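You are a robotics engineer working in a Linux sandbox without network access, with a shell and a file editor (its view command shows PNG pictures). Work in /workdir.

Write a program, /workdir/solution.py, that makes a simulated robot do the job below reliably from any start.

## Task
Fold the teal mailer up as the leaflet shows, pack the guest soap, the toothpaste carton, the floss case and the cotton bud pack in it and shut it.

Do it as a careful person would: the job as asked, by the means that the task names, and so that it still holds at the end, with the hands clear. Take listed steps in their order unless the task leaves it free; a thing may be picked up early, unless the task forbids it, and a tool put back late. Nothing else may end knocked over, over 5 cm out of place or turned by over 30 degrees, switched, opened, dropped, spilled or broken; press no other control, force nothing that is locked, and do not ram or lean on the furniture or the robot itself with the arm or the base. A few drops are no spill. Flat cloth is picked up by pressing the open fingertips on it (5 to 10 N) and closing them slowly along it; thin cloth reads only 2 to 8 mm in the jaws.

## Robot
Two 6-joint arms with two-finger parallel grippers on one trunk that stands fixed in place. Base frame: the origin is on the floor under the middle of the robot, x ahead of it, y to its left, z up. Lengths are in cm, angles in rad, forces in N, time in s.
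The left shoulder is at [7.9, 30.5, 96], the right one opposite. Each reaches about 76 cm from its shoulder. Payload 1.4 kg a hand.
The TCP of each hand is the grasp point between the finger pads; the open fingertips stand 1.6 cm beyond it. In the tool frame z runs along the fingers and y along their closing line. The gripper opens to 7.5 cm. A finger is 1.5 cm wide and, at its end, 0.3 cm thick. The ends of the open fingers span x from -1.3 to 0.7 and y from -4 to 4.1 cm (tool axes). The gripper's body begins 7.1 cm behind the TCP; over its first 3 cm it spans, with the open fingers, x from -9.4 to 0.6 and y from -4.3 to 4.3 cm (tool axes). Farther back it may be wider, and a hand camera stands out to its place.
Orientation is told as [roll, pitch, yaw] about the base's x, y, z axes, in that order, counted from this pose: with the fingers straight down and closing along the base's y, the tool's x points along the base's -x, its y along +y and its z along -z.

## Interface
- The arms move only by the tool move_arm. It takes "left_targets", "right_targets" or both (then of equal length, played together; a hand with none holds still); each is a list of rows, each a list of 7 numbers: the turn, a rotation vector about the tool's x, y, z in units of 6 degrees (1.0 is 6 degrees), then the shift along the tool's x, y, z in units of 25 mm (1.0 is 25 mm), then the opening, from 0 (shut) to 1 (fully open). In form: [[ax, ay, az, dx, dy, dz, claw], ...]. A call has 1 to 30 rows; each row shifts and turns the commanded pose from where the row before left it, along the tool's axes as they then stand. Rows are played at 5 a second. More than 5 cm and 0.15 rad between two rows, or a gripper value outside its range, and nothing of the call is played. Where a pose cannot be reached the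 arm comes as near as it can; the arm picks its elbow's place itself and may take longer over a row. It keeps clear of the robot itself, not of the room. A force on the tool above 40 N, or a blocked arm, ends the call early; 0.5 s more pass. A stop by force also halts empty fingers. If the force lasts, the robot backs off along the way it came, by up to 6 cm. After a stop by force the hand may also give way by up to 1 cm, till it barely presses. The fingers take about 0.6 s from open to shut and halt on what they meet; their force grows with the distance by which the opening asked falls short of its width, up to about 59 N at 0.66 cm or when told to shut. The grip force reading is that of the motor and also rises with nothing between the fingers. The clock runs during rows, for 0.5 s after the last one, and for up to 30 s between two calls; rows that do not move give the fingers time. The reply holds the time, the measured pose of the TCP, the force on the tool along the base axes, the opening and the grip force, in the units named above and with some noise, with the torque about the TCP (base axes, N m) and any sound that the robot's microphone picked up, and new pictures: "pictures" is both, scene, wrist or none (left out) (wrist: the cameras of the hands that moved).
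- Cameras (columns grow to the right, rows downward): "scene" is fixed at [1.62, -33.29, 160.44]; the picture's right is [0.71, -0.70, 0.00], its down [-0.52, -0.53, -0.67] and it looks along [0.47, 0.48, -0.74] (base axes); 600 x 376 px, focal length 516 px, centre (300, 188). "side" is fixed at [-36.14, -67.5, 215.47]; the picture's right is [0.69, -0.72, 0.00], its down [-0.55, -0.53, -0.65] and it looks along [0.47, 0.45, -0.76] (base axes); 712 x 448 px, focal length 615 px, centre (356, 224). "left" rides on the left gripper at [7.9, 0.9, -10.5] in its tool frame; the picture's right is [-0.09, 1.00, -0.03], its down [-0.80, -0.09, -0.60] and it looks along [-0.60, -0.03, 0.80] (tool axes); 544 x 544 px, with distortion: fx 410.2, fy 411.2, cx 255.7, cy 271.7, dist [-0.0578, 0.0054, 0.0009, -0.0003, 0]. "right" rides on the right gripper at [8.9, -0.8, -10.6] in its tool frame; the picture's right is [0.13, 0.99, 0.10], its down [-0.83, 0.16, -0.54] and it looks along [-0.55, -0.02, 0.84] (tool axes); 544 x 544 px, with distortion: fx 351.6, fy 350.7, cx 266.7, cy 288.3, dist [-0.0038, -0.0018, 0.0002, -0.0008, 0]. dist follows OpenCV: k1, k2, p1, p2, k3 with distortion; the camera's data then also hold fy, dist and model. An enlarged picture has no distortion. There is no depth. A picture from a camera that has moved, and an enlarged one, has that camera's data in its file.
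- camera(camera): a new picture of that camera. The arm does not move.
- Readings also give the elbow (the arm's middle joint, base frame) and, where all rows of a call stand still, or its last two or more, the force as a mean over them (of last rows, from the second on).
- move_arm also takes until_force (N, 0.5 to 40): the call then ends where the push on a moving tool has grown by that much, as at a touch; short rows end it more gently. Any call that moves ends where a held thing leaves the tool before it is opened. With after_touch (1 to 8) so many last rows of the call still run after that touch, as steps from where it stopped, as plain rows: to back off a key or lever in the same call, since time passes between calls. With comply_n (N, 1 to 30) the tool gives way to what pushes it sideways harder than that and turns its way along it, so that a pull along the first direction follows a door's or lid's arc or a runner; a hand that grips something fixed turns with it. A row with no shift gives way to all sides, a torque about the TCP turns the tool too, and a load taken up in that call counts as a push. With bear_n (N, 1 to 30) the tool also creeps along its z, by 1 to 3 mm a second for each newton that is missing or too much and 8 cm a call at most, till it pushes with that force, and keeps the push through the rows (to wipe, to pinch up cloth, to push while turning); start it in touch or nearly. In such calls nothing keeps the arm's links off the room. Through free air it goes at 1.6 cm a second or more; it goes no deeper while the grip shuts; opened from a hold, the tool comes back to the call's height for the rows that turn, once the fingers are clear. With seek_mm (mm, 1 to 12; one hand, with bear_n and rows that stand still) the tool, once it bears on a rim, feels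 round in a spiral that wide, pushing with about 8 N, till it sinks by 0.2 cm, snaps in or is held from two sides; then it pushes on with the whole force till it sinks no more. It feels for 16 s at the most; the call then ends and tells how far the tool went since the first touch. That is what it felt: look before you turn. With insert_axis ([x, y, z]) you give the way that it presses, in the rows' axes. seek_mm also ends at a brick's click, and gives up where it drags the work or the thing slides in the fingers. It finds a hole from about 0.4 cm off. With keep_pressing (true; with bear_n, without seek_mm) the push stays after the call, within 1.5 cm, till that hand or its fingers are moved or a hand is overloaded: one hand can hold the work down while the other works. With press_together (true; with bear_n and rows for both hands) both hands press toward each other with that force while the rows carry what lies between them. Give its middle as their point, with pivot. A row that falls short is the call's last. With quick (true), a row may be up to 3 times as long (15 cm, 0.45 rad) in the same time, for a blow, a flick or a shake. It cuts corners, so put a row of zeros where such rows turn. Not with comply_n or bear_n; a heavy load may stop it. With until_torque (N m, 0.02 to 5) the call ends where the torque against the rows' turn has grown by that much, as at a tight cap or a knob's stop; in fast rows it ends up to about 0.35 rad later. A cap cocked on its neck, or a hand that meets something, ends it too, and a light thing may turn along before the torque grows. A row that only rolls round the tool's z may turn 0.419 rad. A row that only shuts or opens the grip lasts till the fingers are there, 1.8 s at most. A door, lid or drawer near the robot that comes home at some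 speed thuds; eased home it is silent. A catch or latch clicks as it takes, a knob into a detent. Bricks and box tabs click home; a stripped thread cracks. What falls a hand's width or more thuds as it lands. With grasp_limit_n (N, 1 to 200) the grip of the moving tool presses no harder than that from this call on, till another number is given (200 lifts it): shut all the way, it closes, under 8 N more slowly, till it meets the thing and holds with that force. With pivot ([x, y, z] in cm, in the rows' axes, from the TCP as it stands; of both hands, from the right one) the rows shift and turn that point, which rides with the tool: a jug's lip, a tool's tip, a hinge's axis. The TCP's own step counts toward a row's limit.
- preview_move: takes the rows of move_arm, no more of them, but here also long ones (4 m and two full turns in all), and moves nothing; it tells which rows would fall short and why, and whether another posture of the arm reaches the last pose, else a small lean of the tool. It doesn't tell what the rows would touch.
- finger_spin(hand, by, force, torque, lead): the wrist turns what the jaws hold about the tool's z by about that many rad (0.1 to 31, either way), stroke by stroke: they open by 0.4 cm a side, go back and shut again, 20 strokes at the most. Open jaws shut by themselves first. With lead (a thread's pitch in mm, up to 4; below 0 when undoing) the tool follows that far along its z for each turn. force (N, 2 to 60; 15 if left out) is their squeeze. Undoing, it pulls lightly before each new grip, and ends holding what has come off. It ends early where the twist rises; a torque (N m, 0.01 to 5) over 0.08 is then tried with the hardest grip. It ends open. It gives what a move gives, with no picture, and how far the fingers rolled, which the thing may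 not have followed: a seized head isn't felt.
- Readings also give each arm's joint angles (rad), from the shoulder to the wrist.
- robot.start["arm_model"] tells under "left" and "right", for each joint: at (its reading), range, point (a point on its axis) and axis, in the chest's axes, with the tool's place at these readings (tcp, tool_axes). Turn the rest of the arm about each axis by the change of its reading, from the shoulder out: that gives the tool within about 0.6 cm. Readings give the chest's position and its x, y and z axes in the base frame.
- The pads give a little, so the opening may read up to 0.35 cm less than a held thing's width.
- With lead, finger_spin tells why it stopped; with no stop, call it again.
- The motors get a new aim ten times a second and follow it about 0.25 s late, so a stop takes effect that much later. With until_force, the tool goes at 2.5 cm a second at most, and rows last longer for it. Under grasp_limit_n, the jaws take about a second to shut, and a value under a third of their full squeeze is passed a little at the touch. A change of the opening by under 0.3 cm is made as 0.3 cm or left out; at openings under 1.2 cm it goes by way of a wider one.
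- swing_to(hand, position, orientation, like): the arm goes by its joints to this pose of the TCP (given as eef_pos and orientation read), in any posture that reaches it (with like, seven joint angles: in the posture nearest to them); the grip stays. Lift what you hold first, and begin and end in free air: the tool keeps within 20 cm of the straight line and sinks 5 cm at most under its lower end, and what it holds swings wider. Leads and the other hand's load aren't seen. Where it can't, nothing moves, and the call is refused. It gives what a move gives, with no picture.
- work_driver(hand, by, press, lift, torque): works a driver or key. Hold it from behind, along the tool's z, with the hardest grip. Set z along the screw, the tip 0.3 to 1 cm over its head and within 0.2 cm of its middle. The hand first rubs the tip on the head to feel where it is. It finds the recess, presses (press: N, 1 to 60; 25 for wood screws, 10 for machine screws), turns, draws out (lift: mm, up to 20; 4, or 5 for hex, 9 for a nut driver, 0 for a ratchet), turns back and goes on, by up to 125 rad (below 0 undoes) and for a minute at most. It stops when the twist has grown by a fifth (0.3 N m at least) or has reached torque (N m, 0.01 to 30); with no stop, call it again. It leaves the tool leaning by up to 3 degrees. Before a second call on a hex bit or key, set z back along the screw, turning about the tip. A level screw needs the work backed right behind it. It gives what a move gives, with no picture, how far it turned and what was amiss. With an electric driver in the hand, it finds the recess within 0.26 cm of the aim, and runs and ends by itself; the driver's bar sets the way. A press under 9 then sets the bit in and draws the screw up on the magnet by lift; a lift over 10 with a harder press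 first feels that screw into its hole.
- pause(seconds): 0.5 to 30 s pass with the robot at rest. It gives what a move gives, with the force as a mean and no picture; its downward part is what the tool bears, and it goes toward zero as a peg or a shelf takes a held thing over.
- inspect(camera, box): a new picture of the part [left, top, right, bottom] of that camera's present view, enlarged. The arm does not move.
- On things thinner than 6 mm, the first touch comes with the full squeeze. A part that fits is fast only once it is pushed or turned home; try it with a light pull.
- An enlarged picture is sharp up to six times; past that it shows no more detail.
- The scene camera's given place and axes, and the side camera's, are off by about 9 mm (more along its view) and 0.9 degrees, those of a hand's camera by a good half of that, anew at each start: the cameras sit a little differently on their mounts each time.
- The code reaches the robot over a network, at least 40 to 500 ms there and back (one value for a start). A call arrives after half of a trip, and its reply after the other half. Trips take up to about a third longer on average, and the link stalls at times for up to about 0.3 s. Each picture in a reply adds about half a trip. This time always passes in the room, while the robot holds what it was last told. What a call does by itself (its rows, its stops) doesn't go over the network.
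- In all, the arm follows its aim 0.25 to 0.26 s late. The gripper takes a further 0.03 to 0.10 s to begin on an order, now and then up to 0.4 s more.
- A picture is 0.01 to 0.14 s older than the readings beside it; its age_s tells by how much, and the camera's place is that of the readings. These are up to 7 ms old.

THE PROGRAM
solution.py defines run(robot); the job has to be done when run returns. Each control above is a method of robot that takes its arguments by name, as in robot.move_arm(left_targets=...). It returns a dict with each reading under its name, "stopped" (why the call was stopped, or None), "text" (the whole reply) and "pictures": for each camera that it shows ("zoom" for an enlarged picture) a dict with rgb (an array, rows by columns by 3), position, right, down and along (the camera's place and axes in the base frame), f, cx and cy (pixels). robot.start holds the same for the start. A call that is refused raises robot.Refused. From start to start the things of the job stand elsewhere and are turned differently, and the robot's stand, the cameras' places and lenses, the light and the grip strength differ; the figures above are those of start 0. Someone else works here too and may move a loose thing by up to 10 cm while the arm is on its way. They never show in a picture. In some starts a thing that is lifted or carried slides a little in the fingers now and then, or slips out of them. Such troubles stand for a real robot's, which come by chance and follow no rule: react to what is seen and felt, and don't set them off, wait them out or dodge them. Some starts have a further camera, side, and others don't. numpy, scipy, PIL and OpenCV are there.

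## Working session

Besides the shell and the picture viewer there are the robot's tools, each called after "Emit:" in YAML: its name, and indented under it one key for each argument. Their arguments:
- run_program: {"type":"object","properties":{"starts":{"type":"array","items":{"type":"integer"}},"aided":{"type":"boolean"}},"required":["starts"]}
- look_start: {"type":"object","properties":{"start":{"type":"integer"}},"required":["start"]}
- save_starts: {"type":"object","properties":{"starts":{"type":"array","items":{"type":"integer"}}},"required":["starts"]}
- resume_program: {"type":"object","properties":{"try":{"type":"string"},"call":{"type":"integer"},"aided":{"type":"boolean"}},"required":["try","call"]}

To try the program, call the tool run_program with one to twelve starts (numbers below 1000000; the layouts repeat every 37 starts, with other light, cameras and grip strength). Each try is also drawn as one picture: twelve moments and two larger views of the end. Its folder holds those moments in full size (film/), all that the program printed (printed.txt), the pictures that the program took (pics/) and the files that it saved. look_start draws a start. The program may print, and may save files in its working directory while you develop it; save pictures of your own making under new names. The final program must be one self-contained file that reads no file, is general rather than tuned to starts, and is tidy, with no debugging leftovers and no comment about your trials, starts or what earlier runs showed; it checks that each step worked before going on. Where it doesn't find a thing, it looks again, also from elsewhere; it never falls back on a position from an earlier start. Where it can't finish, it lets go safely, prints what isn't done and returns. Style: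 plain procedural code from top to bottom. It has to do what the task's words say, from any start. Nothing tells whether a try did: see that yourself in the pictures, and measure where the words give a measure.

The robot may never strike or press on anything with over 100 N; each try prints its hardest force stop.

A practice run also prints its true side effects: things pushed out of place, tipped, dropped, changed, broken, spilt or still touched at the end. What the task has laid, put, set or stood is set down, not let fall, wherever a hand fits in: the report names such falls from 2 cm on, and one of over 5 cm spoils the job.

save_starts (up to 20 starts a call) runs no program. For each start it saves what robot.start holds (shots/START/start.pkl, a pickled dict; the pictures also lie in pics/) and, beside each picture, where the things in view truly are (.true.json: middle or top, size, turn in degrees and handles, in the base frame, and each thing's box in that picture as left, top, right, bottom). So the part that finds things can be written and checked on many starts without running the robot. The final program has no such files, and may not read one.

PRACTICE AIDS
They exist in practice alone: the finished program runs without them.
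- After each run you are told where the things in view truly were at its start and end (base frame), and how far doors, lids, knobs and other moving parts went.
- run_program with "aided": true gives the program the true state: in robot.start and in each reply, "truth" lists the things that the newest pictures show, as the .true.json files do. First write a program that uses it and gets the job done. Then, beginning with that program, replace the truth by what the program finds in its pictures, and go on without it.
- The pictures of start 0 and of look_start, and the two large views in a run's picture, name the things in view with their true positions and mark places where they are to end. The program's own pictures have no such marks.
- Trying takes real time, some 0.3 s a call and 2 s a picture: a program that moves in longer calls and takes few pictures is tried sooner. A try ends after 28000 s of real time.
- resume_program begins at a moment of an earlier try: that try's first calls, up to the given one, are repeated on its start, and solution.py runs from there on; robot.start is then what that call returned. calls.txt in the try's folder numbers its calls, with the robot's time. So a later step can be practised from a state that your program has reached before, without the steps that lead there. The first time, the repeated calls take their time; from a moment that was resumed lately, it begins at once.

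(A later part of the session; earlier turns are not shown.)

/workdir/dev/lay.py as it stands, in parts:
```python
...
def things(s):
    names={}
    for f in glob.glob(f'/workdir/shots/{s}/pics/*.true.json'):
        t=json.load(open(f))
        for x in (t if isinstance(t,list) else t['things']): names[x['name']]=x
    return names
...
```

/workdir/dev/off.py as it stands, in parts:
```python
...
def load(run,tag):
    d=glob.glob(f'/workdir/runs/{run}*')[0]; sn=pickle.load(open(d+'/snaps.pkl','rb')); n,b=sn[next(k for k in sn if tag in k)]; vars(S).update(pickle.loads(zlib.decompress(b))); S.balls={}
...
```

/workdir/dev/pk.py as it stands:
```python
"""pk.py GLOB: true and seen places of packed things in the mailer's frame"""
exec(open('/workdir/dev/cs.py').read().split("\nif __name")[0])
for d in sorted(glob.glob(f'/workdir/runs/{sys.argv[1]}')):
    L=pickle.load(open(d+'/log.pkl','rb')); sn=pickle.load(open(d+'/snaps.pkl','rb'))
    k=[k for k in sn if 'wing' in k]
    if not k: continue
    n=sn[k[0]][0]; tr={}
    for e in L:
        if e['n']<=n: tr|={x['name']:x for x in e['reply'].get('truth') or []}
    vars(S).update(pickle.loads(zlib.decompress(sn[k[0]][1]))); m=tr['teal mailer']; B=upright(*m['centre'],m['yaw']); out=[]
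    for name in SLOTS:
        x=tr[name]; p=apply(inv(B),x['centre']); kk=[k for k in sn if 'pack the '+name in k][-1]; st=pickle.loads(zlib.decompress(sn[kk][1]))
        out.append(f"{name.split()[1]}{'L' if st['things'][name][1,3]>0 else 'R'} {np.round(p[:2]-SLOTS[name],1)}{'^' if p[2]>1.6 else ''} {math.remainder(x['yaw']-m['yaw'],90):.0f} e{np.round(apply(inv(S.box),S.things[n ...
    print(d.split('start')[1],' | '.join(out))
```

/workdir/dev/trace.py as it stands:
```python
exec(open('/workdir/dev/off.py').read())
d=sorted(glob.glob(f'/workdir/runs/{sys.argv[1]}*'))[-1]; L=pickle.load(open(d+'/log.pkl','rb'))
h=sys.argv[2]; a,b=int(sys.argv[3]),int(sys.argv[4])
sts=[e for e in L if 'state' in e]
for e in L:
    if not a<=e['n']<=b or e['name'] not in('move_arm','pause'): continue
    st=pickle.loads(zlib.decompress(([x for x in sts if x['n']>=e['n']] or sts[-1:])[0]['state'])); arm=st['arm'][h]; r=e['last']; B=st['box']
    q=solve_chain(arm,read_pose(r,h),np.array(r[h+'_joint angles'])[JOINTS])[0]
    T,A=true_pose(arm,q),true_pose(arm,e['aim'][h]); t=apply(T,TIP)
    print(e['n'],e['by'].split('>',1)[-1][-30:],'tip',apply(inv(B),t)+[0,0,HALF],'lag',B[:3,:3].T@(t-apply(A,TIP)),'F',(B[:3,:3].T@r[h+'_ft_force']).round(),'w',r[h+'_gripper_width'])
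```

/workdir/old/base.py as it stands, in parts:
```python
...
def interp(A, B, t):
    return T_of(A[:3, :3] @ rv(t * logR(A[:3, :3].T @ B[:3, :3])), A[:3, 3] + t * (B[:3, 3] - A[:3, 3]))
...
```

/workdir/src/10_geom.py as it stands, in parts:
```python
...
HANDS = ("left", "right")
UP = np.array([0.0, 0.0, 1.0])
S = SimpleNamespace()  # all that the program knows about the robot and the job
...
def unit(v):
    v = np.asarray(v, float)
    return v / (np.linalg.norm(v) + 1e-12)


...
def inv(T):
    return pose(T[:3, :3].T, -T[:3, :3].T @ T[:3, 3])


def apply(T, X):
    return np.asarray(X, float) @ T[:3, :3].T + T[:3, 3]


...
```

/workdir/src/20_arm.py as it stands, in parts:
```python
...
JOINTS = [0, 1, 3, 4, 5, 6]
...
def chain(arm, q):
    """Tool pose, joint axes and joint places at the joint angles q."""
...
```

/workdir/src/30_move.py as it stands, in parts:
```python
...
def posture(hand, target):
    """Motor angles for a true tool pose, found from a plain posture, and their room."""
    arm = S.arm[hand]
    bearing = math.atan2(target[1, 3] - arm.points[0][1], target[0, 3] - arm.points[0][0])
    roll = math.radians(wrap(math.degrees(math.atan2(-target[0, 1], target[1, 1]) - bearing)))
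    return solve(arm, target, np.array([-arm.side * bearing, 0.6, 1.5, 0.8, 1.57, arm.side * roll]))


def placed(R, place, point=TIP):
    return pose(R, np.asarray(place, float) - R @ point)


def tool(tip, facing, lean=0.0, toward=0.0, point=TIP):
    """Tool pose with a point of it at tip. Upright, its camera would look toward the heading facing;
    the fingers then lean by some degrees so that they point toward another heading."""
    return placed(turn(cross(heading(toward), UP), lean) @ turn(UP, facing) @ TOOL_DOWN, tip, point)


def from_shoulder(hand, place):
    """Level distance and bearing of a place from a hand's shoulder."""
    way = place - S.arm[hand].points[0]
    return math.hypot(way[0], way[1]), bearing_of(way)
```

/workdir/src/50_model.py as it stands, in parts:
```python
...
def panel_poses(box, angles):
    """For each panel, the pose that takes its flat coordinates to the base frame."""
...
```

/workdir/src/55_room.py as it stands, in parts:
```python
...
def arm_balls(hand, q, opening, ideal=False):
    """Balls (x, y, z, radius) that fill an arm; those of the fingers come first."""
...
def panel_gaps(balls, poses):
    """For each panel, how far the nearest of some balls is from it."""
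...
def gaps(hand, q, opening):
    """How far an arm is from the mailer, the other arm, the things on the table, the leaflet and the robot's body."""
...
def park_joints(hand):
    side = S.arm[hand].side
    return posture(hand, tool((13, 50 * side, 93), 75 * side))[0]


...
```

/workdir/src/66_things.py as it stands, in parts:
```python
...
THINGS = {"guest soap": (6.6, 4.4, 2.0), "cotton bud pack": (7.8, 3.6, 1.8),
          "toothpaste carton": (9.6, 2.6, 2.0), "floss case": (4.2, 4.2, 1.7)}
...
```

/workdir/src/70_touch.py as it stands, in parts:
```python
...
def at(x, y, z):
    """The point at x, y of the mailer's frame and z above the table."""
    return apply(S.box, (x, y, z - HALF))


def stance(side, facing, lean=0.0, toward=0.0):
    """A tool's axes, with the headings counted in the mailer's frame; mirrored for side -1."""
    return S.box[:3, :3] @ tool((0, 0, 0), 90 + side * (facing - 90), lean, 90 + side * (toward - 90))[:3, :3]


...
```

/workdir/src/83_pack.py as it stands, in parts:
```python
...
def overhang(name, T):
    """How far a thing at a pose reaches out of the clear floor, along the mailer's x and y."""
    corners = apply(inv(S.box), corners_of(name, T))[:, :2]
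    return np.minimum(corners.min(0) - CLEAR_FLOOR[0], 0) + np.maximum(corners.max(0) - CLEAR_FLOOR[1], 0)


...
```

```bash
cd /workdir && sed -n '73,82p' runs/082_start18/log.txt | cut -c1-230; echo; sed -n '74,88p' runs/082_start37/log.txt | cut -c1-230; echo; sed -n '90,111p' runs/082_start15/log.txt | cut -c1-150; python3 dev/pk.py '082*' | cut -c1-200; python3 - <<'E'
exec(open('/workdir/dev/off.py').read())
for r,a,b in (('082_start10',352,372),('082_start38',304,314),('082_start7',313,325)):
    L=pickle.load(open(f'/workdir/runs/{r}/log.pkl','rb'))
    st=pickle.loads(zlib.decompress([x for x in L if 'state' in x][0]['state']))
    print(r, st['arm']['left'].limits.T.round(2).tolist())
    for e in L:
        if a<=e['n']<=b and e['name'] in('move_arm','swing_to'):
            h=[h for h in HANDS if np.abs(np.array(e['last'][h+'_joint angles'])-np.array(prev['last'][h+'_joint angles'])).max()>0.02]
            for x in h: print(e['n'],e['by'][-28:],x[0],np.array(e['last'][x+'_joint angles'])[JOINTS].round(2),e['aim'][x].round(2))
        prev=e
E
```

```text
   sight[502] True soap 42.4,-41.1,0 err 0.1,-0.6,0
  !! 507 stopped in row 7 (right hand): the held thing left the tool; the commanded pose is now the measured one []
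  FAILED 507 Failed('a move was cut short: stopped in row 7 (right hand): the held thing left the tool; the commanded pose is now the measured one') ['pack:2162', 'put_in:2141', 'bring:1585', 'go:300', 'follow:296', 'play:267']
   look[519-520] scsi q0.59 at 41.9,0.2,-90 moved -0.1,0.0,0 err 0.0,0.0,-0 lid=-17 flap=72
   sight[523] False soap 41.9,-19.9,91 err -0.0,-0.2,1
== pack the guest soap#2: call 523 t=1049.0
   look[524-527] riscsi q0.57 at 41.8,0.2,-90 moved 0.0,-0.0,-0 err -0.0,0.0,-0 Rinner=90/86
   sight[529] True soap 41.9,-19.9,90 err -0.1,-0.2,-0
   look[541-544] riscsi q0.57 at 41.8,0.2,-90 moved 0.1,-0.1,0 err 0.0,-0.0,-0 Rrim=90/93 Rinner=90/86
   sight[545] True soap 44.5,4.5,88 err 0.2,-0.2,-3

   sight[510] True soap 54.0,48.4,96 err -0.3,0.6,-0
  !! 517 stopped in row 8 (left hand): the held thing left the tool; the commanded pose is now the measured one []
  ~~ 517 thud
  FAILED 517 Failed('a move was cut short: stopped in row 8 (left hand): the held thing left the tool; the commanded pose is now the measured one') ['pack:2162', 'put_in:2141', 'bring:1585', 'go:300', 'follow:296', 'play:267']
   look[529-530] sisc q0.58 at 41.9,0.3,-88 moved -0.0,-0.0,0 err 0.2,-0.0,1 lid=-17 flap=66
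   sight[533] False soap 41.3,19.0,-88 err 0.0,-0.0,-0
== pack the guest soap#2: call 533 t=1305.4
   look[534-537] lesisc q0.56 at 41.9,0.2,-88 moved 0.1,0.0,-0 err 0.3,-0.1,1 Rrim=90/94 Linner=90/86
   sight[539] True soap 41.2,18.9,-88 err -0.1,-0.1,0
   sight[547] True soap 41.9,40.9,0 err 0.1,0.4,-0
== pack the guest soap#3: call 547 t=1335.7
   look[548-551] lesisc q0.57 at 41.9,0.2,-88 moved 0.0,0.0,0 err 0.3,-0.1,1 Rrim=90/94 Linner=90/86
   sight[553] True soap 42.0,40.9,0 err 0.1,0.4,-0
   look[564-567] lesisc q0.56 at 42.0,0.3,-89 moved -0.1,0.1,-0 err 0.3,-0.0,0 Rrim=90/94 Lrim=90/94 Linner=90/86
   sight[568] True soap 44.6,4.5,-88 err 0.4,0.0,1

   sight[578] True bud 34.0,40.9,1 err 0.0,0.3,1
   look[587-590] lescsi q0.52 at 43.2,0.8,-86 moved -0.1,0.3,0 err 0.1,0.2,0 
   sight[591] True bud 47.4,-4.1,-86 err 0.7,-0.4,1 TILT 30
== pack the cotton bud pack#2: call 591 t=1254.2
   look[593-596] riscsi q0.52 at 43.0,0.7,-86 moved 0.0,-0.2,0 err -0.1,0.1,0 Rinner=90/86
   look[601-602] sisc q0.51 at 43.0,0.7,-86 moved -0.0,0.1,-1 err -0.0,0.2,1 
   look[608-609] sisc q0.51 at 43.1,0.7,-86 moved 0.1,0.0,-0 err 0.0,0.2,1 
   look[615-616] sisc q0.51 at 43.1,0.5,-87 moved 0.1,-0.0,-0 err 0.0,0.2,0 
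  FAILED 616 Failed('the cotton bud pack lies in the way of the lid') ['pack:2158']
   look[624-625] sisc q0.53 at 43.0,0.6,-87 moved -0.0,-0.0,-0 err -0.0,0.2,0 lid=-22 flap=78
== pack the cotton bud pack#3: call 625 t=1317.9
   look[626-629] riscsi q0.52 at 43.0,0.3,-87 moved 0.2,-0.1,0 err -0.1,0.0,0 Rinner=90/86
   look[634-635] sisc q0.50 at 43.1,0.4,-88 moved -0.0,0.1,-1 err 0.0,0.3,0 
  FAILED 635 Failed('the cotton bud pack lies in the way of the lid') ['pack:2158']
   look[643-644] sisc q0.53 at 43.1,0.4,-88 moved -0.0,0.0,-0 err 0.0,0.3,0 lid=-23 flap=78
== pack the cotton bud pack#4: call 644 t=1356.3
   look[645-648] riscsi q0.52 at 43.0,0.2,-88 moved 0.2,-0.1,0 err -0.0,0.1,0 Rinner=90/86
   look[653-654] sisc q0.52 at 43.1,0.2,-88 moved -0.0,0.1,-1 err 0.1,0.2,1 
  FAILED 654 Failed('the cotton bud pack lies in the way of the lid') ['pack:2158']
   look[662-663] sisc q0.54 at 43.1,0.2,-89 moved -0.0,-0.0,-0 err 0.0,0.2,0 lid=-23 flap=78
== fold the right wing#1: call 663 t=1394.4
   look[669-670] sisc q0.52 at 41.6,-0.0,-89 moved 0.0,0.6,1 err 0.0,0.2,1 Rinner=90/86
10 soapL [-0.4 -0.2] 1 e[ 0.2 -0.4] | cartonR [-0.2  0.3] -1 e[-0.2  0.1] | caseR [-0.3 -0.1] 4 e[-0.2  0.5] | budL [-0.   0.2] -3 e[0.4 0.5]
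12 soapR [-0.1 -0.2] 0 e[-0.2 -0.7] | cartonL [-0.   0.2] 1 e[-0. -0.] | caseR [0.1 0.8] 0 e[-0.7 -0.4] | budL [0.4 0.3] 0 e[0.1 0.4]
13 soapL [-0.3  0. ] 2 e[-1.2 -0.8] | cartonR [0.  0.5] -1 e[-1.2 -0.1] | caseR [0.1 1.4] 0 e[-1.8 -0.2] | budR [0.6 0.3] -1 e[-0.9  0.8]
15 soapR [-0.5 -0.3] 1 e[-0.4 -0.8] | cartonL [0.1 0.2] 1 e[-0.2 -0.2] | caseR [0.1 1.4] -0 e[-1.2 -0.6] | budR [0.8 0.2]^ 0 e[-0.1  0.8]
18 soapR [-0.3 -0.1] 1 e[ 0.4 -0.3] | cartonL [0.1 0.5] 2 e[0.2 0.1] | caseR [ 0.3 -0.1] 5 e[-0.5  1. ] | budL [0.1 0.2] 1 e[0.2 0.5]
3 soapL [-0.1 -0.3] 0 e[-0.1 -0.4] | cartonR [-0.   0.1] -2 e[-0.1  0.1] | caseR [-0.3  0. ] 5 e[-0.3  0.3] | budL [-0.   0.3] 2 e[0.1 0.4]
37 soapL [0.1 0. ] -1 e[ 0.2 -1.1] | cartonL [0.  0.7] 1 e[ 0.3 -0.6] | caseL [0.2 1.3] -1 e[ 0.7 -0.8] | budR [-0.3  0.3] 0 e[-0.2 -0.1]
38 soapL [-0.2  0.1] 3 e[ 0.1 -0.4] | cartonR [0.  0.6] -1 e[-0.1 -0.1] | caseR [-0.1 -0.1] 7 e[-0.5  0.5] | budL [-0.1  0.1] 2 e[0.2 0.3]
41 soapL [-0.   0.3] 0 e[ 0.3 -1.1] | cartonL [0.1 0.7] 0 e[ 0.4 -0.4] | caseR [-0.7  0.1] 0 e[0.1 0.4] | budR [-0.8  0.3] -1 e[ 0.  -0.1]
6 soapR [-0.1  0.1] 0 e[ 0.4 -0.4] | cartonL [-0.2  0.6] 1 e[0.7 0.5] | caseL [ 0.1 -0.4] 2 e[0.3 1.6] | budR [-0.3  0. ] 0 e[0.  0.4]
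7 soapL [0.2 0.1] 1 e[ 0.4 -0.8] | cartonL [0.1 0.7] 0 e[ 0.4 -0.3] | caseR [-0.9  1.2] -1 e[ 0.4 -0.6] | budR [-0.3  0.2] -2 e[-0.   0.2]
8 soapR [ 0.2 -0.1] 0 e[ 0.2 -1.3] | cartonL [-0.2  0.3] 0 e[ 0.3 -0.5] | caseL [-0.2 -0.9] -1 e[0.5 1.3] | budR [0.  0.2] -2 e[-0.1  0.3]
082_start10 [[-2.58, -1.54, 0.03, -1.54, 0.03, -2.06], [3.02, 2.06, 3.05, 1.54, 3.11, 2.06]]
354 fold_up>turn_box>park>travel l [-1.21 -0.09  2.03  1.21  1.58  0.09] [-1.21 -0.08  2.03  1.22  1.58  0.09]
355 ld_up>turn_box>park>unpin>go r [0.87 0.8  1.53 0.57 1.78 0.81] [0.87 0.79 1.52 0.57 1.78 0.81]
356 n_box>park>unpin>withdraw>go r [0.88 0.67 1.56 0.68 1.78 0.82] [0.89 0.68 1.54 0.69 1.78 0.83]
357 fold_up>turn_box>park>travel r [ 0.44 -0.28  1.52  1.05  2.09  0.38] [ 0.46 -0.28  1.53  1.05  2.11  0.39]
358 fold_up>turn_box>park>travel r [-0.5  -0.86  1.61  1.35  1.84  0.49] [-1.07 -0.26  1.93  1.27  1.71  0.15]
361 tand_back>let_go>withdraw>go l [-1.21 -0.09  1.81  1.44  1.58  0.09] [-1.21 -0.09  1.8   1.45  1.58  0.09]
362 fold_up>stand_back>let_go>go r [-0.45 -0.88  1.61  1.37  1.92  0.54] [-0.51 -0.86  1.61  1.35  1.83  0.49]
363 p>stand_back>let_go>set_grip r [-0.18 -0.87  1.59  1.47  2.14  0.72] [-0.51 -0.86  1.61  1.35  1.83  0.49]
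364 tand_back>let_go>withdraw>go r [-0.62 -0.9   1.47  1.53  1.79  0.5 ] [-0.7  -0.88  1.43  1.53  1.7   0.43]
365 ld_up>stand_back>park>travel l [-1.21 -0.09  2.02  1.23  1.58  0.09] [-1.21 -0.08  2.03  1.22  1.58  0.09]
367 ld_up>stand_back>park>travel r [-0.53 -0.84  1.49  1.52  1.89  0.55] [-1.24 -0.07  2.01  1.22  1.63  0.01]
369 ld_up>stand_back>park>travel r [-0.55 -0.82  1.52  1.53  1.9   0.57] [-1.24 -0.07  2.01  1.22  1.63  0.01]
371 ld_up>stand_back>park>travel r [-1.33 -0.02  2.07  1.17  1.69  0.  ] [-1.24 -0.07  2.01  1.22  1.63  0.01]
372 up>stand_back>park>renew_aim r [-1.24 -0.07  2.01  1.21  1.63  0.01] [-1.24 -0.07  2.01  1.22  1.63  0.01]
082_start38 [[-2.58, -1.54, 0.03, -1.54, 0.03, -2.06], [3.02, 2.06, 3.05, 1.54, 3.11, 2.06]]
306 fold_up>turn_box>park>travel l [-1.22 -0.07  2.02  1.2   1.63  0.11] [-1.23 -0.07  2.03  1.2   1.63  0.11]
307 ld_up>turn_box>park>unpin>go r [0.87 0.82 1.54 0.55 1.78 1.02] [0.87 0.81 1.54 0.55 1.77 1.01]
308 n_box>park>unpin>withdraw>go r [0.89 0.72 1.55 0.67 1.78 1.05] [0.89 0.7  1.55 0.67 1.78 1.04]
309 fold_up>turn_box>park>travel r [ 0.49 -0.26  1.52  1.05  2.1   0.56] [ 0.46 -0.26  1.54  1.04  2.08  0.55]
310 fold_up>turn_box>park>travel r [ 0.03 -0.82  1.57  1.54  2.22  0.94] [-1.16 -0.14  1.99  1.21  1.59  0.16]
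313 tand_back>let_go>withdraw>go l [-1.21 -0.07  1.78  1.44  1.63  0.11] [-1.21 -0.07  1.79  1.44  1.63  0.11]
314 ld_up>stand_back>park>travel l [-1.23 -0.07  2.02  1.2   1.63  0.11] [-1.23 -0.07  2.03  1.2   1.63  0.11]
082_start7 [[-2.58, -1.54, 0.03, -1.54, 0.03, -2.06], [3.02, 2.06, 3.05, 1.54, 3.11, 2.06]]
315 fold_up>turn_box>park>travel l [-1.23 -0.08  2.    1.2   1.56  0.09] [-1.25 -0.07  2.01  1.18  1.55  0.09]
316 ld_up>turn_box>park>unpin>go r [0.86 0.85 1.48 0.59 1.79 0.96] [0.86 0.83 1.48 0.6  1.79 0.96]
317 n_box>park>unpin>withdraw>go r [0.88 0.74 1.49 0.7  1.79 0.99] [0.88 0.72 1.5  0.7  1.79 0.99]
318 fold_up>turn_box>park>travel r [ 0.4  -0.29  1.5   1.1   2.1   0.54] [ 0.38 -0.31  1.51  1.1   2.08  0.53]
319 fold_up>turn_box>park>travel r [-0.02 -0.82  1.58  1.52  2.2   0.9 ] [-1.23 -0.04  2.01  1.21  1.58  0.09]
320 fold_up>stand_back>let_go>go r [ 0.01 -0.82  1.58  1.53  2.22  0.93] [-0.26 -0.83  1.61  1.41  2.    0.71]
322 tand_back>let_go>withdraw>go l [-1.23 -0.08  1.74  1.46  1.56  0.1 ] [-1.23 -0.08  1.75  1.45  1.56  0.1 ]
324 ld_up>stand_back>park>travel l [-1.25 -0.08  2.    1.19  1.56  0.09] [-1.25 -0.07  2.01  1.18  1.55  0.09]
```

```bash
cd /workdir && cat dev/off.py | cut -c1-200; cat dev/pk.py | cut -c1-250; grep -n "^THINGS" -A2 src/*.py; sed -n '1,58p' src/55_room.py | grep -v '^$' | cut -c1-170 | sed -n '1,45p'; python3 - <<'E'
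exec(open('/workdir/dev/off.py').read())
for run in ('082_start15','082_start13'):
    load(run,'pack the cotton bud pack#2'); name='cotton bud pack'; hand='right'
    S.arm['left'].aim_joints=posture('left',placed(stance(1,90,52,0),at(-10,0,6.45)))[0]
    S.balls={'left':arm_balls('left',S.arm['left'].aim_joints,0)}
    print(overhang(name,S.things[name]), apply(inv(S.box),S.things[name][:3,3]))
    shift=S.box[:3,:2]@-overhang(name,S.things[name]); shift=shift+unit(shift)
    size,T,way=np.array(THINGS[name]),S.things[name],unit(shift)
    edge=(size/2/(np.abs(way@T[:3,:3])+1e-6)).min()
    for behind in (edge-0.8,0,-0.6):
        place=T[:3,3]-behind*way+size[2]*UP; radius,bearing=from_shoulder(hand,place)
        for facing in (0,90,-90):
            P=tool(place,bearing+facing,np.interp(radius,(40,68),(0,50)),bearing); q,room=posture(hand,P)
            g=panel_gaps(arm_balls(hand,q,0)[:-6],panel_poses(S.box,S.angles))
            print(round(behind,1),facing,round(room,2),gaps(hand,q,0).round(1),min(g,key=g.get))
E
```

```text
import sys,glob,pickle,zlib,itertools
RESUME=STOP=None
exec(''.join(open(f).read() for f in sorted(glob.glob('/workdir/src/*.py'))))
def load(run,tag):
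    d=glob.glob(f'/workdir/runs/{run}*')[0]; sn=pickle.load(open(d+'/snaps.pkl','rb')); n,b=sn[next(k for k in sn if tag in k)]; vars(S).update(pickle.loads(zlib.decompress(b))); S.balls={}
def score(hand,T,states,skip=('floor',),grip=0.0,mate=None):
    q,room=posture(hand,T)
    if room<0: return -9,room,''
    b=arm_balls(hand,q,grip); best=(99,'')
    nf=2*len(FINGER_BALLS)
    for a in states:
        P_=panel_poses(S.box,a)
        g=panel_gaps(b[:-6],{k:v for k,v in P_.items() if k not in skip}); g.update({k+'*':v for k,v in panel_gaps(b[nf:-6],{k:v for k,v in P_.items() if k in skip}).items()})
        k=min(g,key=g.get)
        if g[k]<best[0]: best=(g[k],k)
    t=(b[nf:,2]-b[nf:,3]).min()-S.table
    if t<best[0]: best=(t,'table')
    t=body_gap(hand,q,grip)
    if t<best[0]: best=(t,'trunk')
    if mate is not None:
        t=min(ball_gap(b,m) for m in mate)
        if t<best[0]: best=(t,'mate')
    return best[0],room,best[1]
def search(hand,tips,states,skip=('floor',),facings=range(0,360,20),leans=(0,15,25,35,45),towards=range(0,360,30),top=8,**k):
    out=[]
    for tip in tips:
        for f in facings:
            for l in leans:
                for t in (towards if l else (0,)):
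                    g,room,w=score(hand,mt(*tip,f,l,t),states,skip,**k)
                    if room>0.15: out.append((round(float(g),1),round(float(room),2),w,tip,f,l,t))
    out.sort(reverse=True)
    for o in out[:top]: print(o)
def mates(hand,poses,grip=0.0): return [arm_balls(hand,posture(hand,T)[0],grip) for T in poses]
def sc(hand,T,states,**k):
    g,r,w=score(hand,T,states,**k); return f'{g:.1f}/{r:.2f}/{w}'
"""pk.py GLOB: true and seen places of packed things in the mailer's frame"""
exec(open('/workdir/dev/cs.py').read().split("\nif __name")[0])
for d in sorted(glob.glob(f'/workdir/runs/{sys.argv[1]}')):
    L=pickle.load(open(d+'/log.pkl','rb')); sn=pickle.load(open(d+'/snaps.pkl','rb'))
    k=[k for k in sn if 'wing' in k]
    if not k: continue
    n=sn[k[0]][0]; tr={}
    for e in L:
        if e['n']<=n: tr|={x['name']:x for x in e['reply'].get('truth') or []}
    vars(S).update(pickle.loads(zlib.decompress(sn[k[0]][1]))); m=tr['teal mailer']; B=upright(*m['centre'],m['yaw']); out=[]
    for name in SLOTS:
        x=tr[name]; p=apply(inv(B),x['centre']); kk=[k for k in sn if 'pack the '+name in k][-1]; st=pickle.loads(zlib.decompress(sn[kk][1]))
        out.append(f"{name.split()[1]}{'L' if st['things'][name][1,3]>0 else 'R'} {np.round(p[:2]-SLOTS[name],1)}{'^' if p[2]>1.6 else ''} {math.remainder(x['yaw']-m['yaw'],90):.0f} e{np.round(apply(inv(S.box),S.things[name][:3,3])[:2]-p[:2],1)}")
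    print(d.split('start')[1],' | '.join(out))
src/66_things.py:3:THINGS = {"guest soap": (6.6, 4.4, 2.0), "cotton bud pack": (7.8, 3.6, 1.8),
src/66_things.py-4-          "toothpaste carton": (9.6, 2.6, 2.0), "floss case": (4.2, 4.2, 1.7)}
src/66_things.py-5-MAP_CORNER, MAP_SIZE, MAP_CELL = np.array([10.0, -70.0]), (160, 280), 0.5
# ---------------------------------------------------------------- keeping clear
FINGER_CUTS = [(1.6, -0.7, 0.22), (-1.0, -3.1, 0.65), (-3.5, -5.5, 1.55), (-5.3, -9.4, 2.3)]  # z, back edge, thickness
BODY_BALLS = np.array([(x, y, -8.0, 1.5) for x in (-8.1, -4.4, -0.7) for y in (-3.1, 0, 3.1)] + [(-4.4, 0, z, 3.1) for z in (-11, -14, -17)]
                      + [(x, 0, -12.6, 0.8) for x in (0, 2, 4, 6)] + [(9.0, 0, -11.8, 2.0)])
WRIST_BALLS = np.array([(3.5, 0, 0, 3.2), (7.0, 0, 0, 3.5), (6.5, 0, -2.5, 2.9), (0.5, 1.2, -5.5, 3.6), (0.5, -1.2, -5.5, 3.6)])
ROOMY = (3, 3, 2, 0, 2)  # gaps that a hand in free air keeps
def finger_balls():
    z = np.array([1.45, 0.7, -0.2, -1.2, -2.4, -3.7, -5.2])
    back, thick = (np.interp(-z, [-cut[0] for cut in FINGER_CUTS], [cut[i] for cut in FINGER_CUTS]) for i in (1, 2))
    return np.array([(x, t / 2, h, t / 2) for h, b, t in zip(z, back, thick)
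                     for x in np.linspace(b + t / 2, 0.55 - t / 2, 2 + int(-b / 2))])
FINGER_BALLS = finger_balls()
def arm_balls(hand, q, opening, ideal=False):
    """Balls (x, y, z, radius) that fill an arm; those of the fingers come first."""
    arm = S.arm[hand]
    error = 0 * arm.error if ideal else arm.error
    T, axes, points = chain(arm, q + error[6:12])
    finger = FINGER_BALLS + (0, 3.75 * opening, 0, 0)
    gripper = np.vstack([finger, finger * (1, -1, 1, 1), BODY_BALLS])
    wrist, out = apply(T, (-4.4, 0, -16.6)), axes[4] * arm.side
    down = unit(wrist - points[3] - out * (out @ (wrist - points[3])))
    links = [(*(a + t * (b - a)), 3.8) for a, b in ((points[3], points[2]), (points[2], points[1])) for t in np.linspace(0, 1, 6)]
    balls = np.vstack([np.c_[apply(T, gripper[:, :3]), gripper[:, 3]],
                       np.c_[WRIST_BALLS[:, :3] @ np.array([out, cross(down, out), down]) + wrist, WRIST_BALLS[:, 3]], links])
    balls[:, :3] = apply(mount(arm, error), balls[:, :3])
    return balls
def panel_gaps(balls, poses):
    """For each panel, how far the nearest of some balls is from it."""
    gaps = {}
    for name, T in poses.items():
        p, outline = (balls[:, :3] - T[:3, 3]) @ T[:3, :3], PANELS[name].outline
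        beside = np.maximum(0, np.maximum(outline.min(0) - p[:, :2], p[:, :2] - outline.max(0)))
        gaps[name] = (np.sqrt((beside ** 2).sum(1) + p[:, 2] ** 2) - balls[:, 3]).min() - HALF
    return gaps
def ball_gap(a, b):
    return (np.linalg.norm(a[:, None, :3] - b[None, :, :3], axis=2) - a[:, None, 3] - b[None, :, 3]).min()
def other(hand):
    return HANDS[hand == "left"]
def standing_balls(hand):
    """The balls of an arm where it is, and where it is aimed."""
    if hand not in S.balls:
        S.balls[hand] = np.vstack([arm_balls(hand, q, S.arm[hand].grip) for q in (motor_angles(hand), S.arm[hand].aim_joints)])
    return S.balls[hand]
[0.49 0.  ] [ 5.18  3.88 -0.15]
3.1 0 0.79 [-1.6 14.5 -0.4  4.8 15.7] lid
3.1 90 0.62 [-1.4 10.1 -0.3 10.6 15. ] flap
3.1 -90 0.54 [-0.8 12.  -0.3  6.1 15. ] right wing
0 0 0.82 [-1.5 11.7 -0.4  6.  15.8] flap
0 90 0.62 [-0.5  7.4 -0.3 10.7 15.1] flap
0 -90 0.54 [-1.5 10.3 -0.3  6.9 15.1] flap
-0.6 0 0.82 [-1.5 11.1 -0.4  6.2 15.8] flap
-0.6 90 0.62 [-0.3  6.9 -0.3 10.8 15.1] flap
-0.6 -90 0.54 [-1.7 10.  -0.3  7.  15.1] flap
[0.36 0.  ] [ 4.97  3.74 -0.15]
3.1 0 0.89 [-2.2 13.9 -0.5  4.7 15.5] flap
3.1 90 0.59 [-1.3  9.8 -0.4 10.4 14.8] flap
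3.1 -90 0.58 [-1.2 11.9 -0.4  6.  14.8] right wing
0 0 0.89 [-2.3 11.1 -0.5  5.9 15.5] flap
0 90 0.59 [-0.3  7.2 -0.4 10.5 15. ] flap
0 -90 0.57 [-2.  10.1 -0.4  6.8 14.9] flap
-0.6 0 0.88 [-2.3 10.6 -0.5  6.1 15.6] flap
-0.6 90 0.59 [-0.1  6.7 -0.4 10.6 15. ] flap
-0.6 -90 0.57 [-2.1  9.9 -0.4  6.9 14.9] flap
```

```bash
cd /workdir && for s in 15 13 18; do grep -A4 "pack the floss" runs/082_start$s/log.txt | cut -c1-130; n=$(grep "pack the floss" runs/082_start$s/log.txt | sed 's/.*call \([0-9]*\).*/\1/'); python3 dev/trace.py 082_start$s right $((n+8)) $((n+21)) | grep -v "park\|look"; done
```

```text
== pack the floss case#1: call 547 t=1156.8
   look[549-552] riscsi q0.53 at 42.7,0.7,-86 moved -0.1,-0.1,0 err -0.1,0.0,1 Rinner=90/86
   sight[555] True case 54.1,-40.4,0 err 0.2,-0.1,-0
   look[567-570] riscsi q0.52 at 42.7,0.7,-86 moved -0.0,0.0,0 err -0.0,0.0,1 Rinner=90/86
   sight[571] True case 42.0,-4.0,94 err 0.3,0.2,-0
556 pack>pick>go tip [41.79  8.64  0.6 ] lag [-0.07  0.25  0.14] F [-0. -1.  1.] w 6.76
557 pack>pick>settle>go tip [41.83  8.72  0.49] lag [-0.09  0.54  0.16] F [-1.  0.  0.] w 6.76
558 pack>pick>set_grip tip [41.81  8.59  0.38] lag [-0.1   0.42  0.05] F [-0. -1.  0.] w 4.18
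559 pack>put_in>carry_to>bring>go tip [41.71  8.4   3.33] lag [-0.21  0.21 -0.55] F [-0. -0. -1.] w 4.18
560 pack>put_in>carry_to>bring>go tip [19.88  0.17  3.59] lag [ 0.1   0.14 -0.3 ] F [ 1. -0. -1.] w 4.18
561 pack>put_in>bring>go tip [ 5.   -1.16  3.98] lag [-0.08  0.49  0.29] F [ 0.  0. -1.] w 4.18
562 pack>put_in>settle>go tip [ 5.08 -1.4   3.4 ] lag [-0.08  0.68 -0.02] F [-1.  1.  1.] w 4.18
563 pack>put_in>settle>go tip [ 5.04 -1.78  3.4 ] lag [-0.12  0.52 -0.28] F [ 1.  2. -0.] w 4.18
564 pack>put_in>bring>go tip [ 4.81 -1.27  1.43] lag [-0.27  0.67  0.63] F [ 1. -1. -0.] w 4.18
565 pack>put_in>release>set_grip tip [ 4.83 -1.26  1.43] lag [-0.26  0.68  0.63] F [ 0. -1.  1.] w 5.17
566 ack>put_in>release>withdraw>go tip [ 6.93 -0.62  7.46] lag [-0.33  0.06 -0.51] F [-1. -1. -1.] w 5.17
== pack the floss case#1: call 569 t=1340.1
   look[570-573] riscsi q0.54 at 43.5,0.7,-87 moved 0.1,0.0,-0 err 0.1,0.0,-0 Rinner=90/86 Lrim=89/94
   sight[575] True case 40.2,-41.0,0 err -0.0,-0.4,-0
   look[586-589] riscsi q0.53 at 43.5,0.8,-87 moved -0.1,-0.0,-0 err 0.1,0.1,-0 Rinner=90/86 Lrim=89/94
   sight[590] True case 42.8,-4.0,95 err 0.2,0.2,3
577 pack>pick>set_grip tip [41.25 -5.03  0.4 ] lag [-0.22  0.08 -0.05] F [ 1. -0.  1.] w 4.17
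578 pack>put_in>carry_to>bring>go tip [41.17 -5.16  3.41] lag [-0.29 -0.05 -0.5 ] F [ 1.  0. -0.] w 4.17
579 pack>put_in>carry_to>bring>go tip [19.75  0.16  3.9 ] lag [-0.18  0.18 -0.  ] F [-1. -1. -0.] w 4.17
580 pack>put_in>bring>go tip [ 4.89 -1.22  3.97] lag [-0.34  0.44  0.26] F [-0. -1.  1.] w 4.17
581 pack>put_in>settle>go tip [ 5.26 -1.58  3.27] lag [-0.28  0.47 -0.2 ] F [ 0. -1.  0.] w 4.17
582 pack>put_in>settle>go tip [ 5.21 -1.72  3.42] lag [-0.31  0.4  -0.44] F [-1.  2. -1.] w 4.17
583 pack>put_in>bring>go tip [ 4.86 -1.3   1.36] lag [-0.37  0.65  0.54] F [-1. -1.  1.] w 4.17
584 pack>put_in>release>set_grip tip [ 4.82 -1.21  1.26] lag [-0.42  0.74  0.44] F [ 1. -1. -0.] w 5.18
585 ack>put_in>release>withdraw>go tip [ 6.85 -0.75  7.26] lag [-0.41 -0.07 -0.53] F [ 1.  1. -1.] w 5.18
== pack the floss case#1: call 567 t=1123.5
   look[569-572] riscsi q0.56 at 42.1,0.4,-91 moved -0.1,0.1,-0 err 0.0,0.1,-0 Rrim=90/93 Rinner=90/86
   sight[574] True case 33.9,-50.6,-21 err -0.1,-0.7,1
   look[584-587] riscsi q0.56 at 42.1,0.4,-91 moved 0.0,0.0,0 err 0.0,0.1,-0 Rrim=90/93 Rinner=90/86
   sight[588] True case 40.8,-4.7,94 err 0.2,0.0,7
575 pack>pick>go tip [51.22 -7.36  0.54] lag [ 0.06 -0.26  0.09] F [-0.  0.  0.] w 6.78
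576 pack>pick>set_grip tip [51.36 -7.11  0.57] lag [ 0.19 -0.01  0.12] F [-1. -0.  1.] w 4.18
577 pack>put_in>carry_to>bring>go tip [51.09 -7.33  3.74] lag [-0.09 -0.24 -0.34] F [ 0. -0.  0.] w 4.18
578 pack>put_in>carry_to>bring>go tip [20.13  0.    4.21] lag [ 0.21 -0.03  0.13] F [ 0. -0.  0.] w 4.18
579 pack>put_in>bring>go tip [ 5.37 -1.52  4.28] lag [0.15 0.1  0.4 ] F [ 0.  0. -0.] w 4.18
580 pack>put_in>settle>go tip [ 5.24 -1.49  3.9 ] lag [0.16 0.22 0.38] F [ 1. -0. -0.] w 4.18
581 pack>put_in>bring>go tip [ 4.99 -1.26  1.81] lag [-0.23  0.66  0.82] F [ 1. -1.  0.] w 4.18
582 pack>put_in>release>set_grip tip [ 5.02 -1.33  1.72] lag [-0.19  0.58  0.73] F [ 1. -0.  0.] w 5.17
583 ack>put_in>release>withdraw>go tip [ 7.53 -0.98  8.  ] lag [ 0.05 -0.2  -0.25] F [-1.  1. -0.] w 5.17
```

```bash
cd /workdir && python3 - <<'E'
exec(open('/workdir/dev/off.py').read())
load('082_start10','turn the mailer#1')
def r(q,h='right'):
    p=chain(S.arm[h],np.array(q))[2]; return [round(float(np.hypot(*(p[i]-p[0])[:2])),1) for i in (3,4,5)]
for q in ([0.46,-0.28,1.53,1.05,2.11,0.39],[-0.5,-0.86,1.61,1.35,1.84,0.49],park_joints('right')): print(r(q))
import collections
m=collections.defaultdict(lambda:99)
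for d in sorted(glob.glob('/workdir/runs/082*')):
    for e in pickle.load(open(d+'/log.pkl','rb')):
        if e['name']=='move_arm':
            for h in HANDS:
                k='>'.join(e['by'].split('>')[:3]); m[k]=min(m[k],r(e['aim'][h],h)[2])
print(sorted(m.items(),key=lambda x:x[1])[:12])
E
```

```text
[16.1, 24.2, 23.9]
[5.7, 2.7, 3.7]
[25.2, 29.0, 25.0]
[('fold_up>stand_back>park', 0.4), ('fold_up>stand_back>let_go', 1.1), ('look_around>look_around>find_things', 12.0), ('lay_out>set_aside>sight_thing', 12.3), ('look_around>look_around>survey', 14.9), ('lay_out>set_aside>pick', 19.3), ('survey>survey>travel', 19.3), ('lay_out>set_aside>lay_down', 19.5), ('fold_up>fold_ear>reach', 20.9), ('lay_out>push_blank>push_along', 22.1), ('fold_up>turn_box>park', 22.3), ('fold_up>fold_front>look', 23.1)]
```

```bash
cd /workdir && ls && wc -l src/* && cat mk.py
```

```text
dev
m.png
m2.png
mk.py
mont.py
mosaic.npy
old
pics
runs
shots
solution.py
src
start0
   114 src/10_geom.py
   115 src/20_arm.py
   142 src/30_move.py
    72 src/40_see.py
    73 src/50_model.py
   150 src/55_room.py
   258 src/60_calib.py
    52 src/62_views.py
   199 src/64_track.py
   160 src/66_things.py
   154 src/70_touch.py
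   323 src/72_handle.py
   131 src/80_walls.py
   150 src/82_sides.py
    71 src/83_pack.py
    96 src/84_lid.py
    87 src/88_job.py
   120 src/90_dev.py
  2467 total
#!/usr/bin/env python3
"""mk.py [-r run tag] [-s stop] [-x extra.py]: build a dev solution.py;  mk.py final"""
import sys,glob,pickle,base64,argparse
p=argparse.ArgumentParser(); p.add_argument('final',nargs='?'); p.add_argument('-r',nargs=2); p.add_argument('-s'); p.add_argument('-x'); a=p.parse_args()
src=''.join(open(f).read() for f in sorted(glob.glob('/workdir/src/[0-8]*.py')))
if not a.final:
    res=None
    if a.r:
        d=glob.glob(f'/workdir/runs/{a.r[0]}*')[0]; snaps=pickle.load(open(d+'/snaps.pkl','rb')); tag=next(k for k in snaps if a.r[1] in k)
        n,b=snaps[tag]; res=(n,base64.b64encode(b).decode(),tag); print('resume',d.split('/')[-1],n,tag)
    src+=open('/workdir/src/90_dev.py').read()+f'RESUME = {res!r}\nSTOP = {a.s!r}\n'+(open('/workdir/dev/'+a.x).read() if a.x else '')
compile(src,'solution.py','exec'); open('/workdir/solution.py','w').write(src)
```

```bash
cd /workdir && cat src/55_room.py
```

```text
# ---------------------------------------------------------------- keeping clear

FINGER_CUTS = [(1.6, -0.7, 0.22), (-1.0, -3.1, 0.65), (-3.5, -5.5, 1.55), (-5.3, -9.4, 2.3)]  # z, back edge, thickness
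BODY_BALLS = np.array([(x, y, -8.0, 1.5) for x in (-8.1, -4.4, -0.7) for y in (-3.1, 0, 3.1)] + [(-4.4, 0, z, 3.1) for z in (-11, -14, -17)]
                      + [(x, 0, -12.6, 0.8) for x in (0, 2, 4, 6)] + [(9.0, 0, -11.8, 2.0)])
WRIST_BALLS = np.array([(3.5, 0, 0, 3.2), (7.0, 0, 0, 3.5), (6.5, 0, -2.5, 2.9), (0.5, 1.2, -5.5, 3.6), (0.5, -1.2, -5.5, 3.6)])
ROOMY = (3, 3, 2, 0, 2)  # gaps that a hand in free air keeps


def finger_balls():
    z = np.array([1.45, 0.7, -0.2, -1.2, -2.4, -3.7, -5.2])
    back, thick = (np.interp(-z, [-cut[0] for cut in FINGER_CUTS], [cut[i] for cut in FINGER_CUTS]) for i in (1, 2))
    return np.array([(x, t / 2, h, t / 2) for h, b, t in zip(z, back, thick)
                     for x in np.linspace(b + t / 2, 0.55 - t / 2, 2 + int(-b / 2))])


FINGER_BALLS = finger_balls()


def arm_balls(hand, q, opening, ideal=False):
    """Balls (x, y, z, radius) that fill an arm; those of the fingers come first."""
    arm = S.arm[hand]
    error = 0 * arm.error if ideal else arm.error
    T, axes, points = chain(arm, q + error[6:12])
    finger = FINGER_BALLS + (0, 3.75 * opening, 0, 0)
    gripper = np.vstack([finger, finger * (1, -1, 1, 1), BODY_BALLS])
    wrist, out = apply(T, (-4.4, 0, -16.6)), axes[4] * arm.side
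    down = unit(wrist - points[3] - out * (out @ (wrist - points[3])))
    links = [(*(a + t * (b - a)), 3.8) for a, b in ((points[3], points[2]), (points[2], points[1])) for t in np.linspace(0, 1, 6)]
    balls = np.vstack([np.c_[apply(T, gripper[:, :3]), gripper[:, 3]],
                       np.c_[WRIST_BALLS[:, :3] @ np.array([out, cross(down, out), down]) + wrist, WRIST_BALLS[:, 3]], links])
    balls[:, :3] = apply(mount(arm, error), balls[:, :3])
    return balls


def panel_gaps(balls, poses):
    """For each panel, how far the nearest of some balls is from it."""
    gaps = {}
    for name, T in poses.items():
        p, outline = (balls[:, :3] - T[:3, 3]) @ T[:3, :3], PANELS[name].outline
        beside = np.maximum(0, np.maximum(outline.min(0) - p[:, :2], p[:, :2] - outline.max(0)))
        gaps[name] = (np.sqrt((beside ** 2).sum(1) + p[:, 2] ** 2) - balls[:, 3]).min() - HALF
    return gaps


def ball_gap(a, b):
    return (np.linalg.norm(a[:, None, :3] - b[None, :, :3], axis=2) - a[:, None, 3] - b[None, :, 3]).min()


def other(hand):
    return HANDS[hand == "left"]


def standing_balls(hand):
    """The balls of an arm where it is, and where it is aimed."""
    if hand not in S.balls:
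        S.balls[hand] = np.vstack([arm_balls(hand, q, S.arm[hand].grip) for q in (motor_angles(hand), S.arm[hand].aim_joints)])
    return S.balls[hand]


def body_gap(hand, q, opening):
    """How far the robot takes an arm to be from the plate that the arms stand on, and from the arms' feet."""
    x, y, z, radius = arm_balls(hand, q, opening, ideal=True)[:-6].T
    plate = np.array([x - 16.4, np.abs(y) - 43, z - 85.8])
    foot = np.sqrt((x - 6) ** 2 + (np.abs(y) - 30.5) ** 2 + np.maximum(z - 101, 0) ** 2) - 6.5
    return (np.minimum(np.linalg.norm(np.maximum(plate, 0), axis=0) + np.minimum(plate.max(0), 0), foot) - radius).min()


def gaps(hand, q, opening):
    """How far an arm is from the mailer, the other arm, the things on the table, the leaflet and the robot's body."""
    balls = arm_balls(hand, q, opening)
    near = balls[:-6]
    return np.array([min(panel_gaps(near, panel_poses(S.box, S.angles)).values()),
                     ball_gap(balls, standing_balls(other(hand))),
                     (near[:, 2] - near[:, 3]).min() - S.table - 2.5,
                     (np.maximum(62 - near[:, 0], near[:, 2] - S.table - 34) - near[:, 3]).min(),
                     body_gap(hand, q, opening)])


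def free_way(hand, begin, end, opening, need):
    count = 2 + int(np.abs((end - begin) * (45, 45, 35, 25, 20, 13)).max() / 2.5)
    return all((gaps(hand, begin + (end - begin) * t, opening) >= need).all()
               for t in sorted(np.linspace(0, 1, count + 1)[1:-1], key=lambda t: abs(t - 0.5)))


def travel(hand, goal, grip=None, rest=0):
    """Move a hand to motor angles on a way that is clear of everything."""
    arm, rng = S.arm[hand], np.random.default_rng(0)
    begin, opening = arm.aim_joints, arm.grip if grip is None else grip
    wide = max(opening, arm.grip)
    need = np.minimum((2, 4, 2, 2, 2.5), np.minimum(gaps(hand, begin, wide), gaps(hand, goal, wide)) - 0.3)
    ways = [[goal]]
    for spread in np.repeat([0.15, 0.3, 0.5], 40):
        lifted = [np.clip(q + rng.normal((-0.4 * spread, -spread, 0, 0, 0, 0), spread), *(arm.limits + (0.05, -0.05)).T) for q in (begin, goal)]
        ways += [[(lifted[0] + lifted[1]) / 2, goal], lifted + [goal]]
    for way in ways:
        if all(q[2] > 0.45 and (gaps(hand, q, wide) >= need).all() for q in way[:-1]) and all(
                free_way(hand, a, b, wide, need) for a, b in zip([begin] + way, way)):
            track = [q for a, b in zip([begin] + way, way) for q in joint_track(arm, a, b)] + [goal] * rest
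            play({hand: [(q, opening) for q in track]})
            return
    raise Failed(f"there is no clear way for the {hand} arm")


def fits(hand, target, opening=1.0, need=(-9, 3.0, -9, -99, 1.2)):
    """Whether an arm reaches a pose and keeps some gaps there."""
    q, room = posture(hand, target)
    return room > 0.04 and (gaps(hand, q, opening) >= need).all()


def reach(hand, target, grip=None, back=5.0):
    """Bring a hand to a pose; it comes the last centimetres along its fingers."""
    before = target @ pose(p=(0, 0, -back))
    if not fits(hand, before, S.arm[hand].grip if grip is None else grip, (-0.5, 0.5, -9, -99, 0)):
        raise Failed(f"the {hand} hand cannot get to {np.round(target[:3, 3], 1)}")
    travel(hand, posture(hand, before)[0], grip, rest=2 * (back == 0))
    if back:
        go(hand, target, pace=1.5)


def withdraw(hand, back=5.0, grip=None):
    """Draw a hand back along its fingers, as far as the arm allows."""
    arm, T = S.arm[hand], where(hand)
    while back > 0 and solve(arm, T @ pose(p=(0, 0, -back)), arm.aim_joints)[1] < 0:
        back -= 1
    go(hand, T @ pose(p=(0, 0, -max(back, 0))), pace=1.5, grip=grip)


def let_go(hand, opening=0.4, back=6.0):
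    go(hand, where(hand))
    set_grip(hand, opening, grasp_limit_n=200)
    withdraw(hand, back)


def park_joints(hand):
    side = S.arm[hand].side
    return posture(hand, tool((13, 50 * side, 93), 75 * side))[0]


def park(*hands):
    """Take the hands out of the way; one that holds the mailer down goes last."""
    for hand in sorted(hands, key=is_pinning):
        if is_pinning(hand):
            unpin()
        if np.abs(park_joints(hand) - S.arm[hand].aim_joints).max() > 0.1:
            travel(hand, park_joints(hand))
        if hand in S.adrift:
            renew_aim(hand)
```

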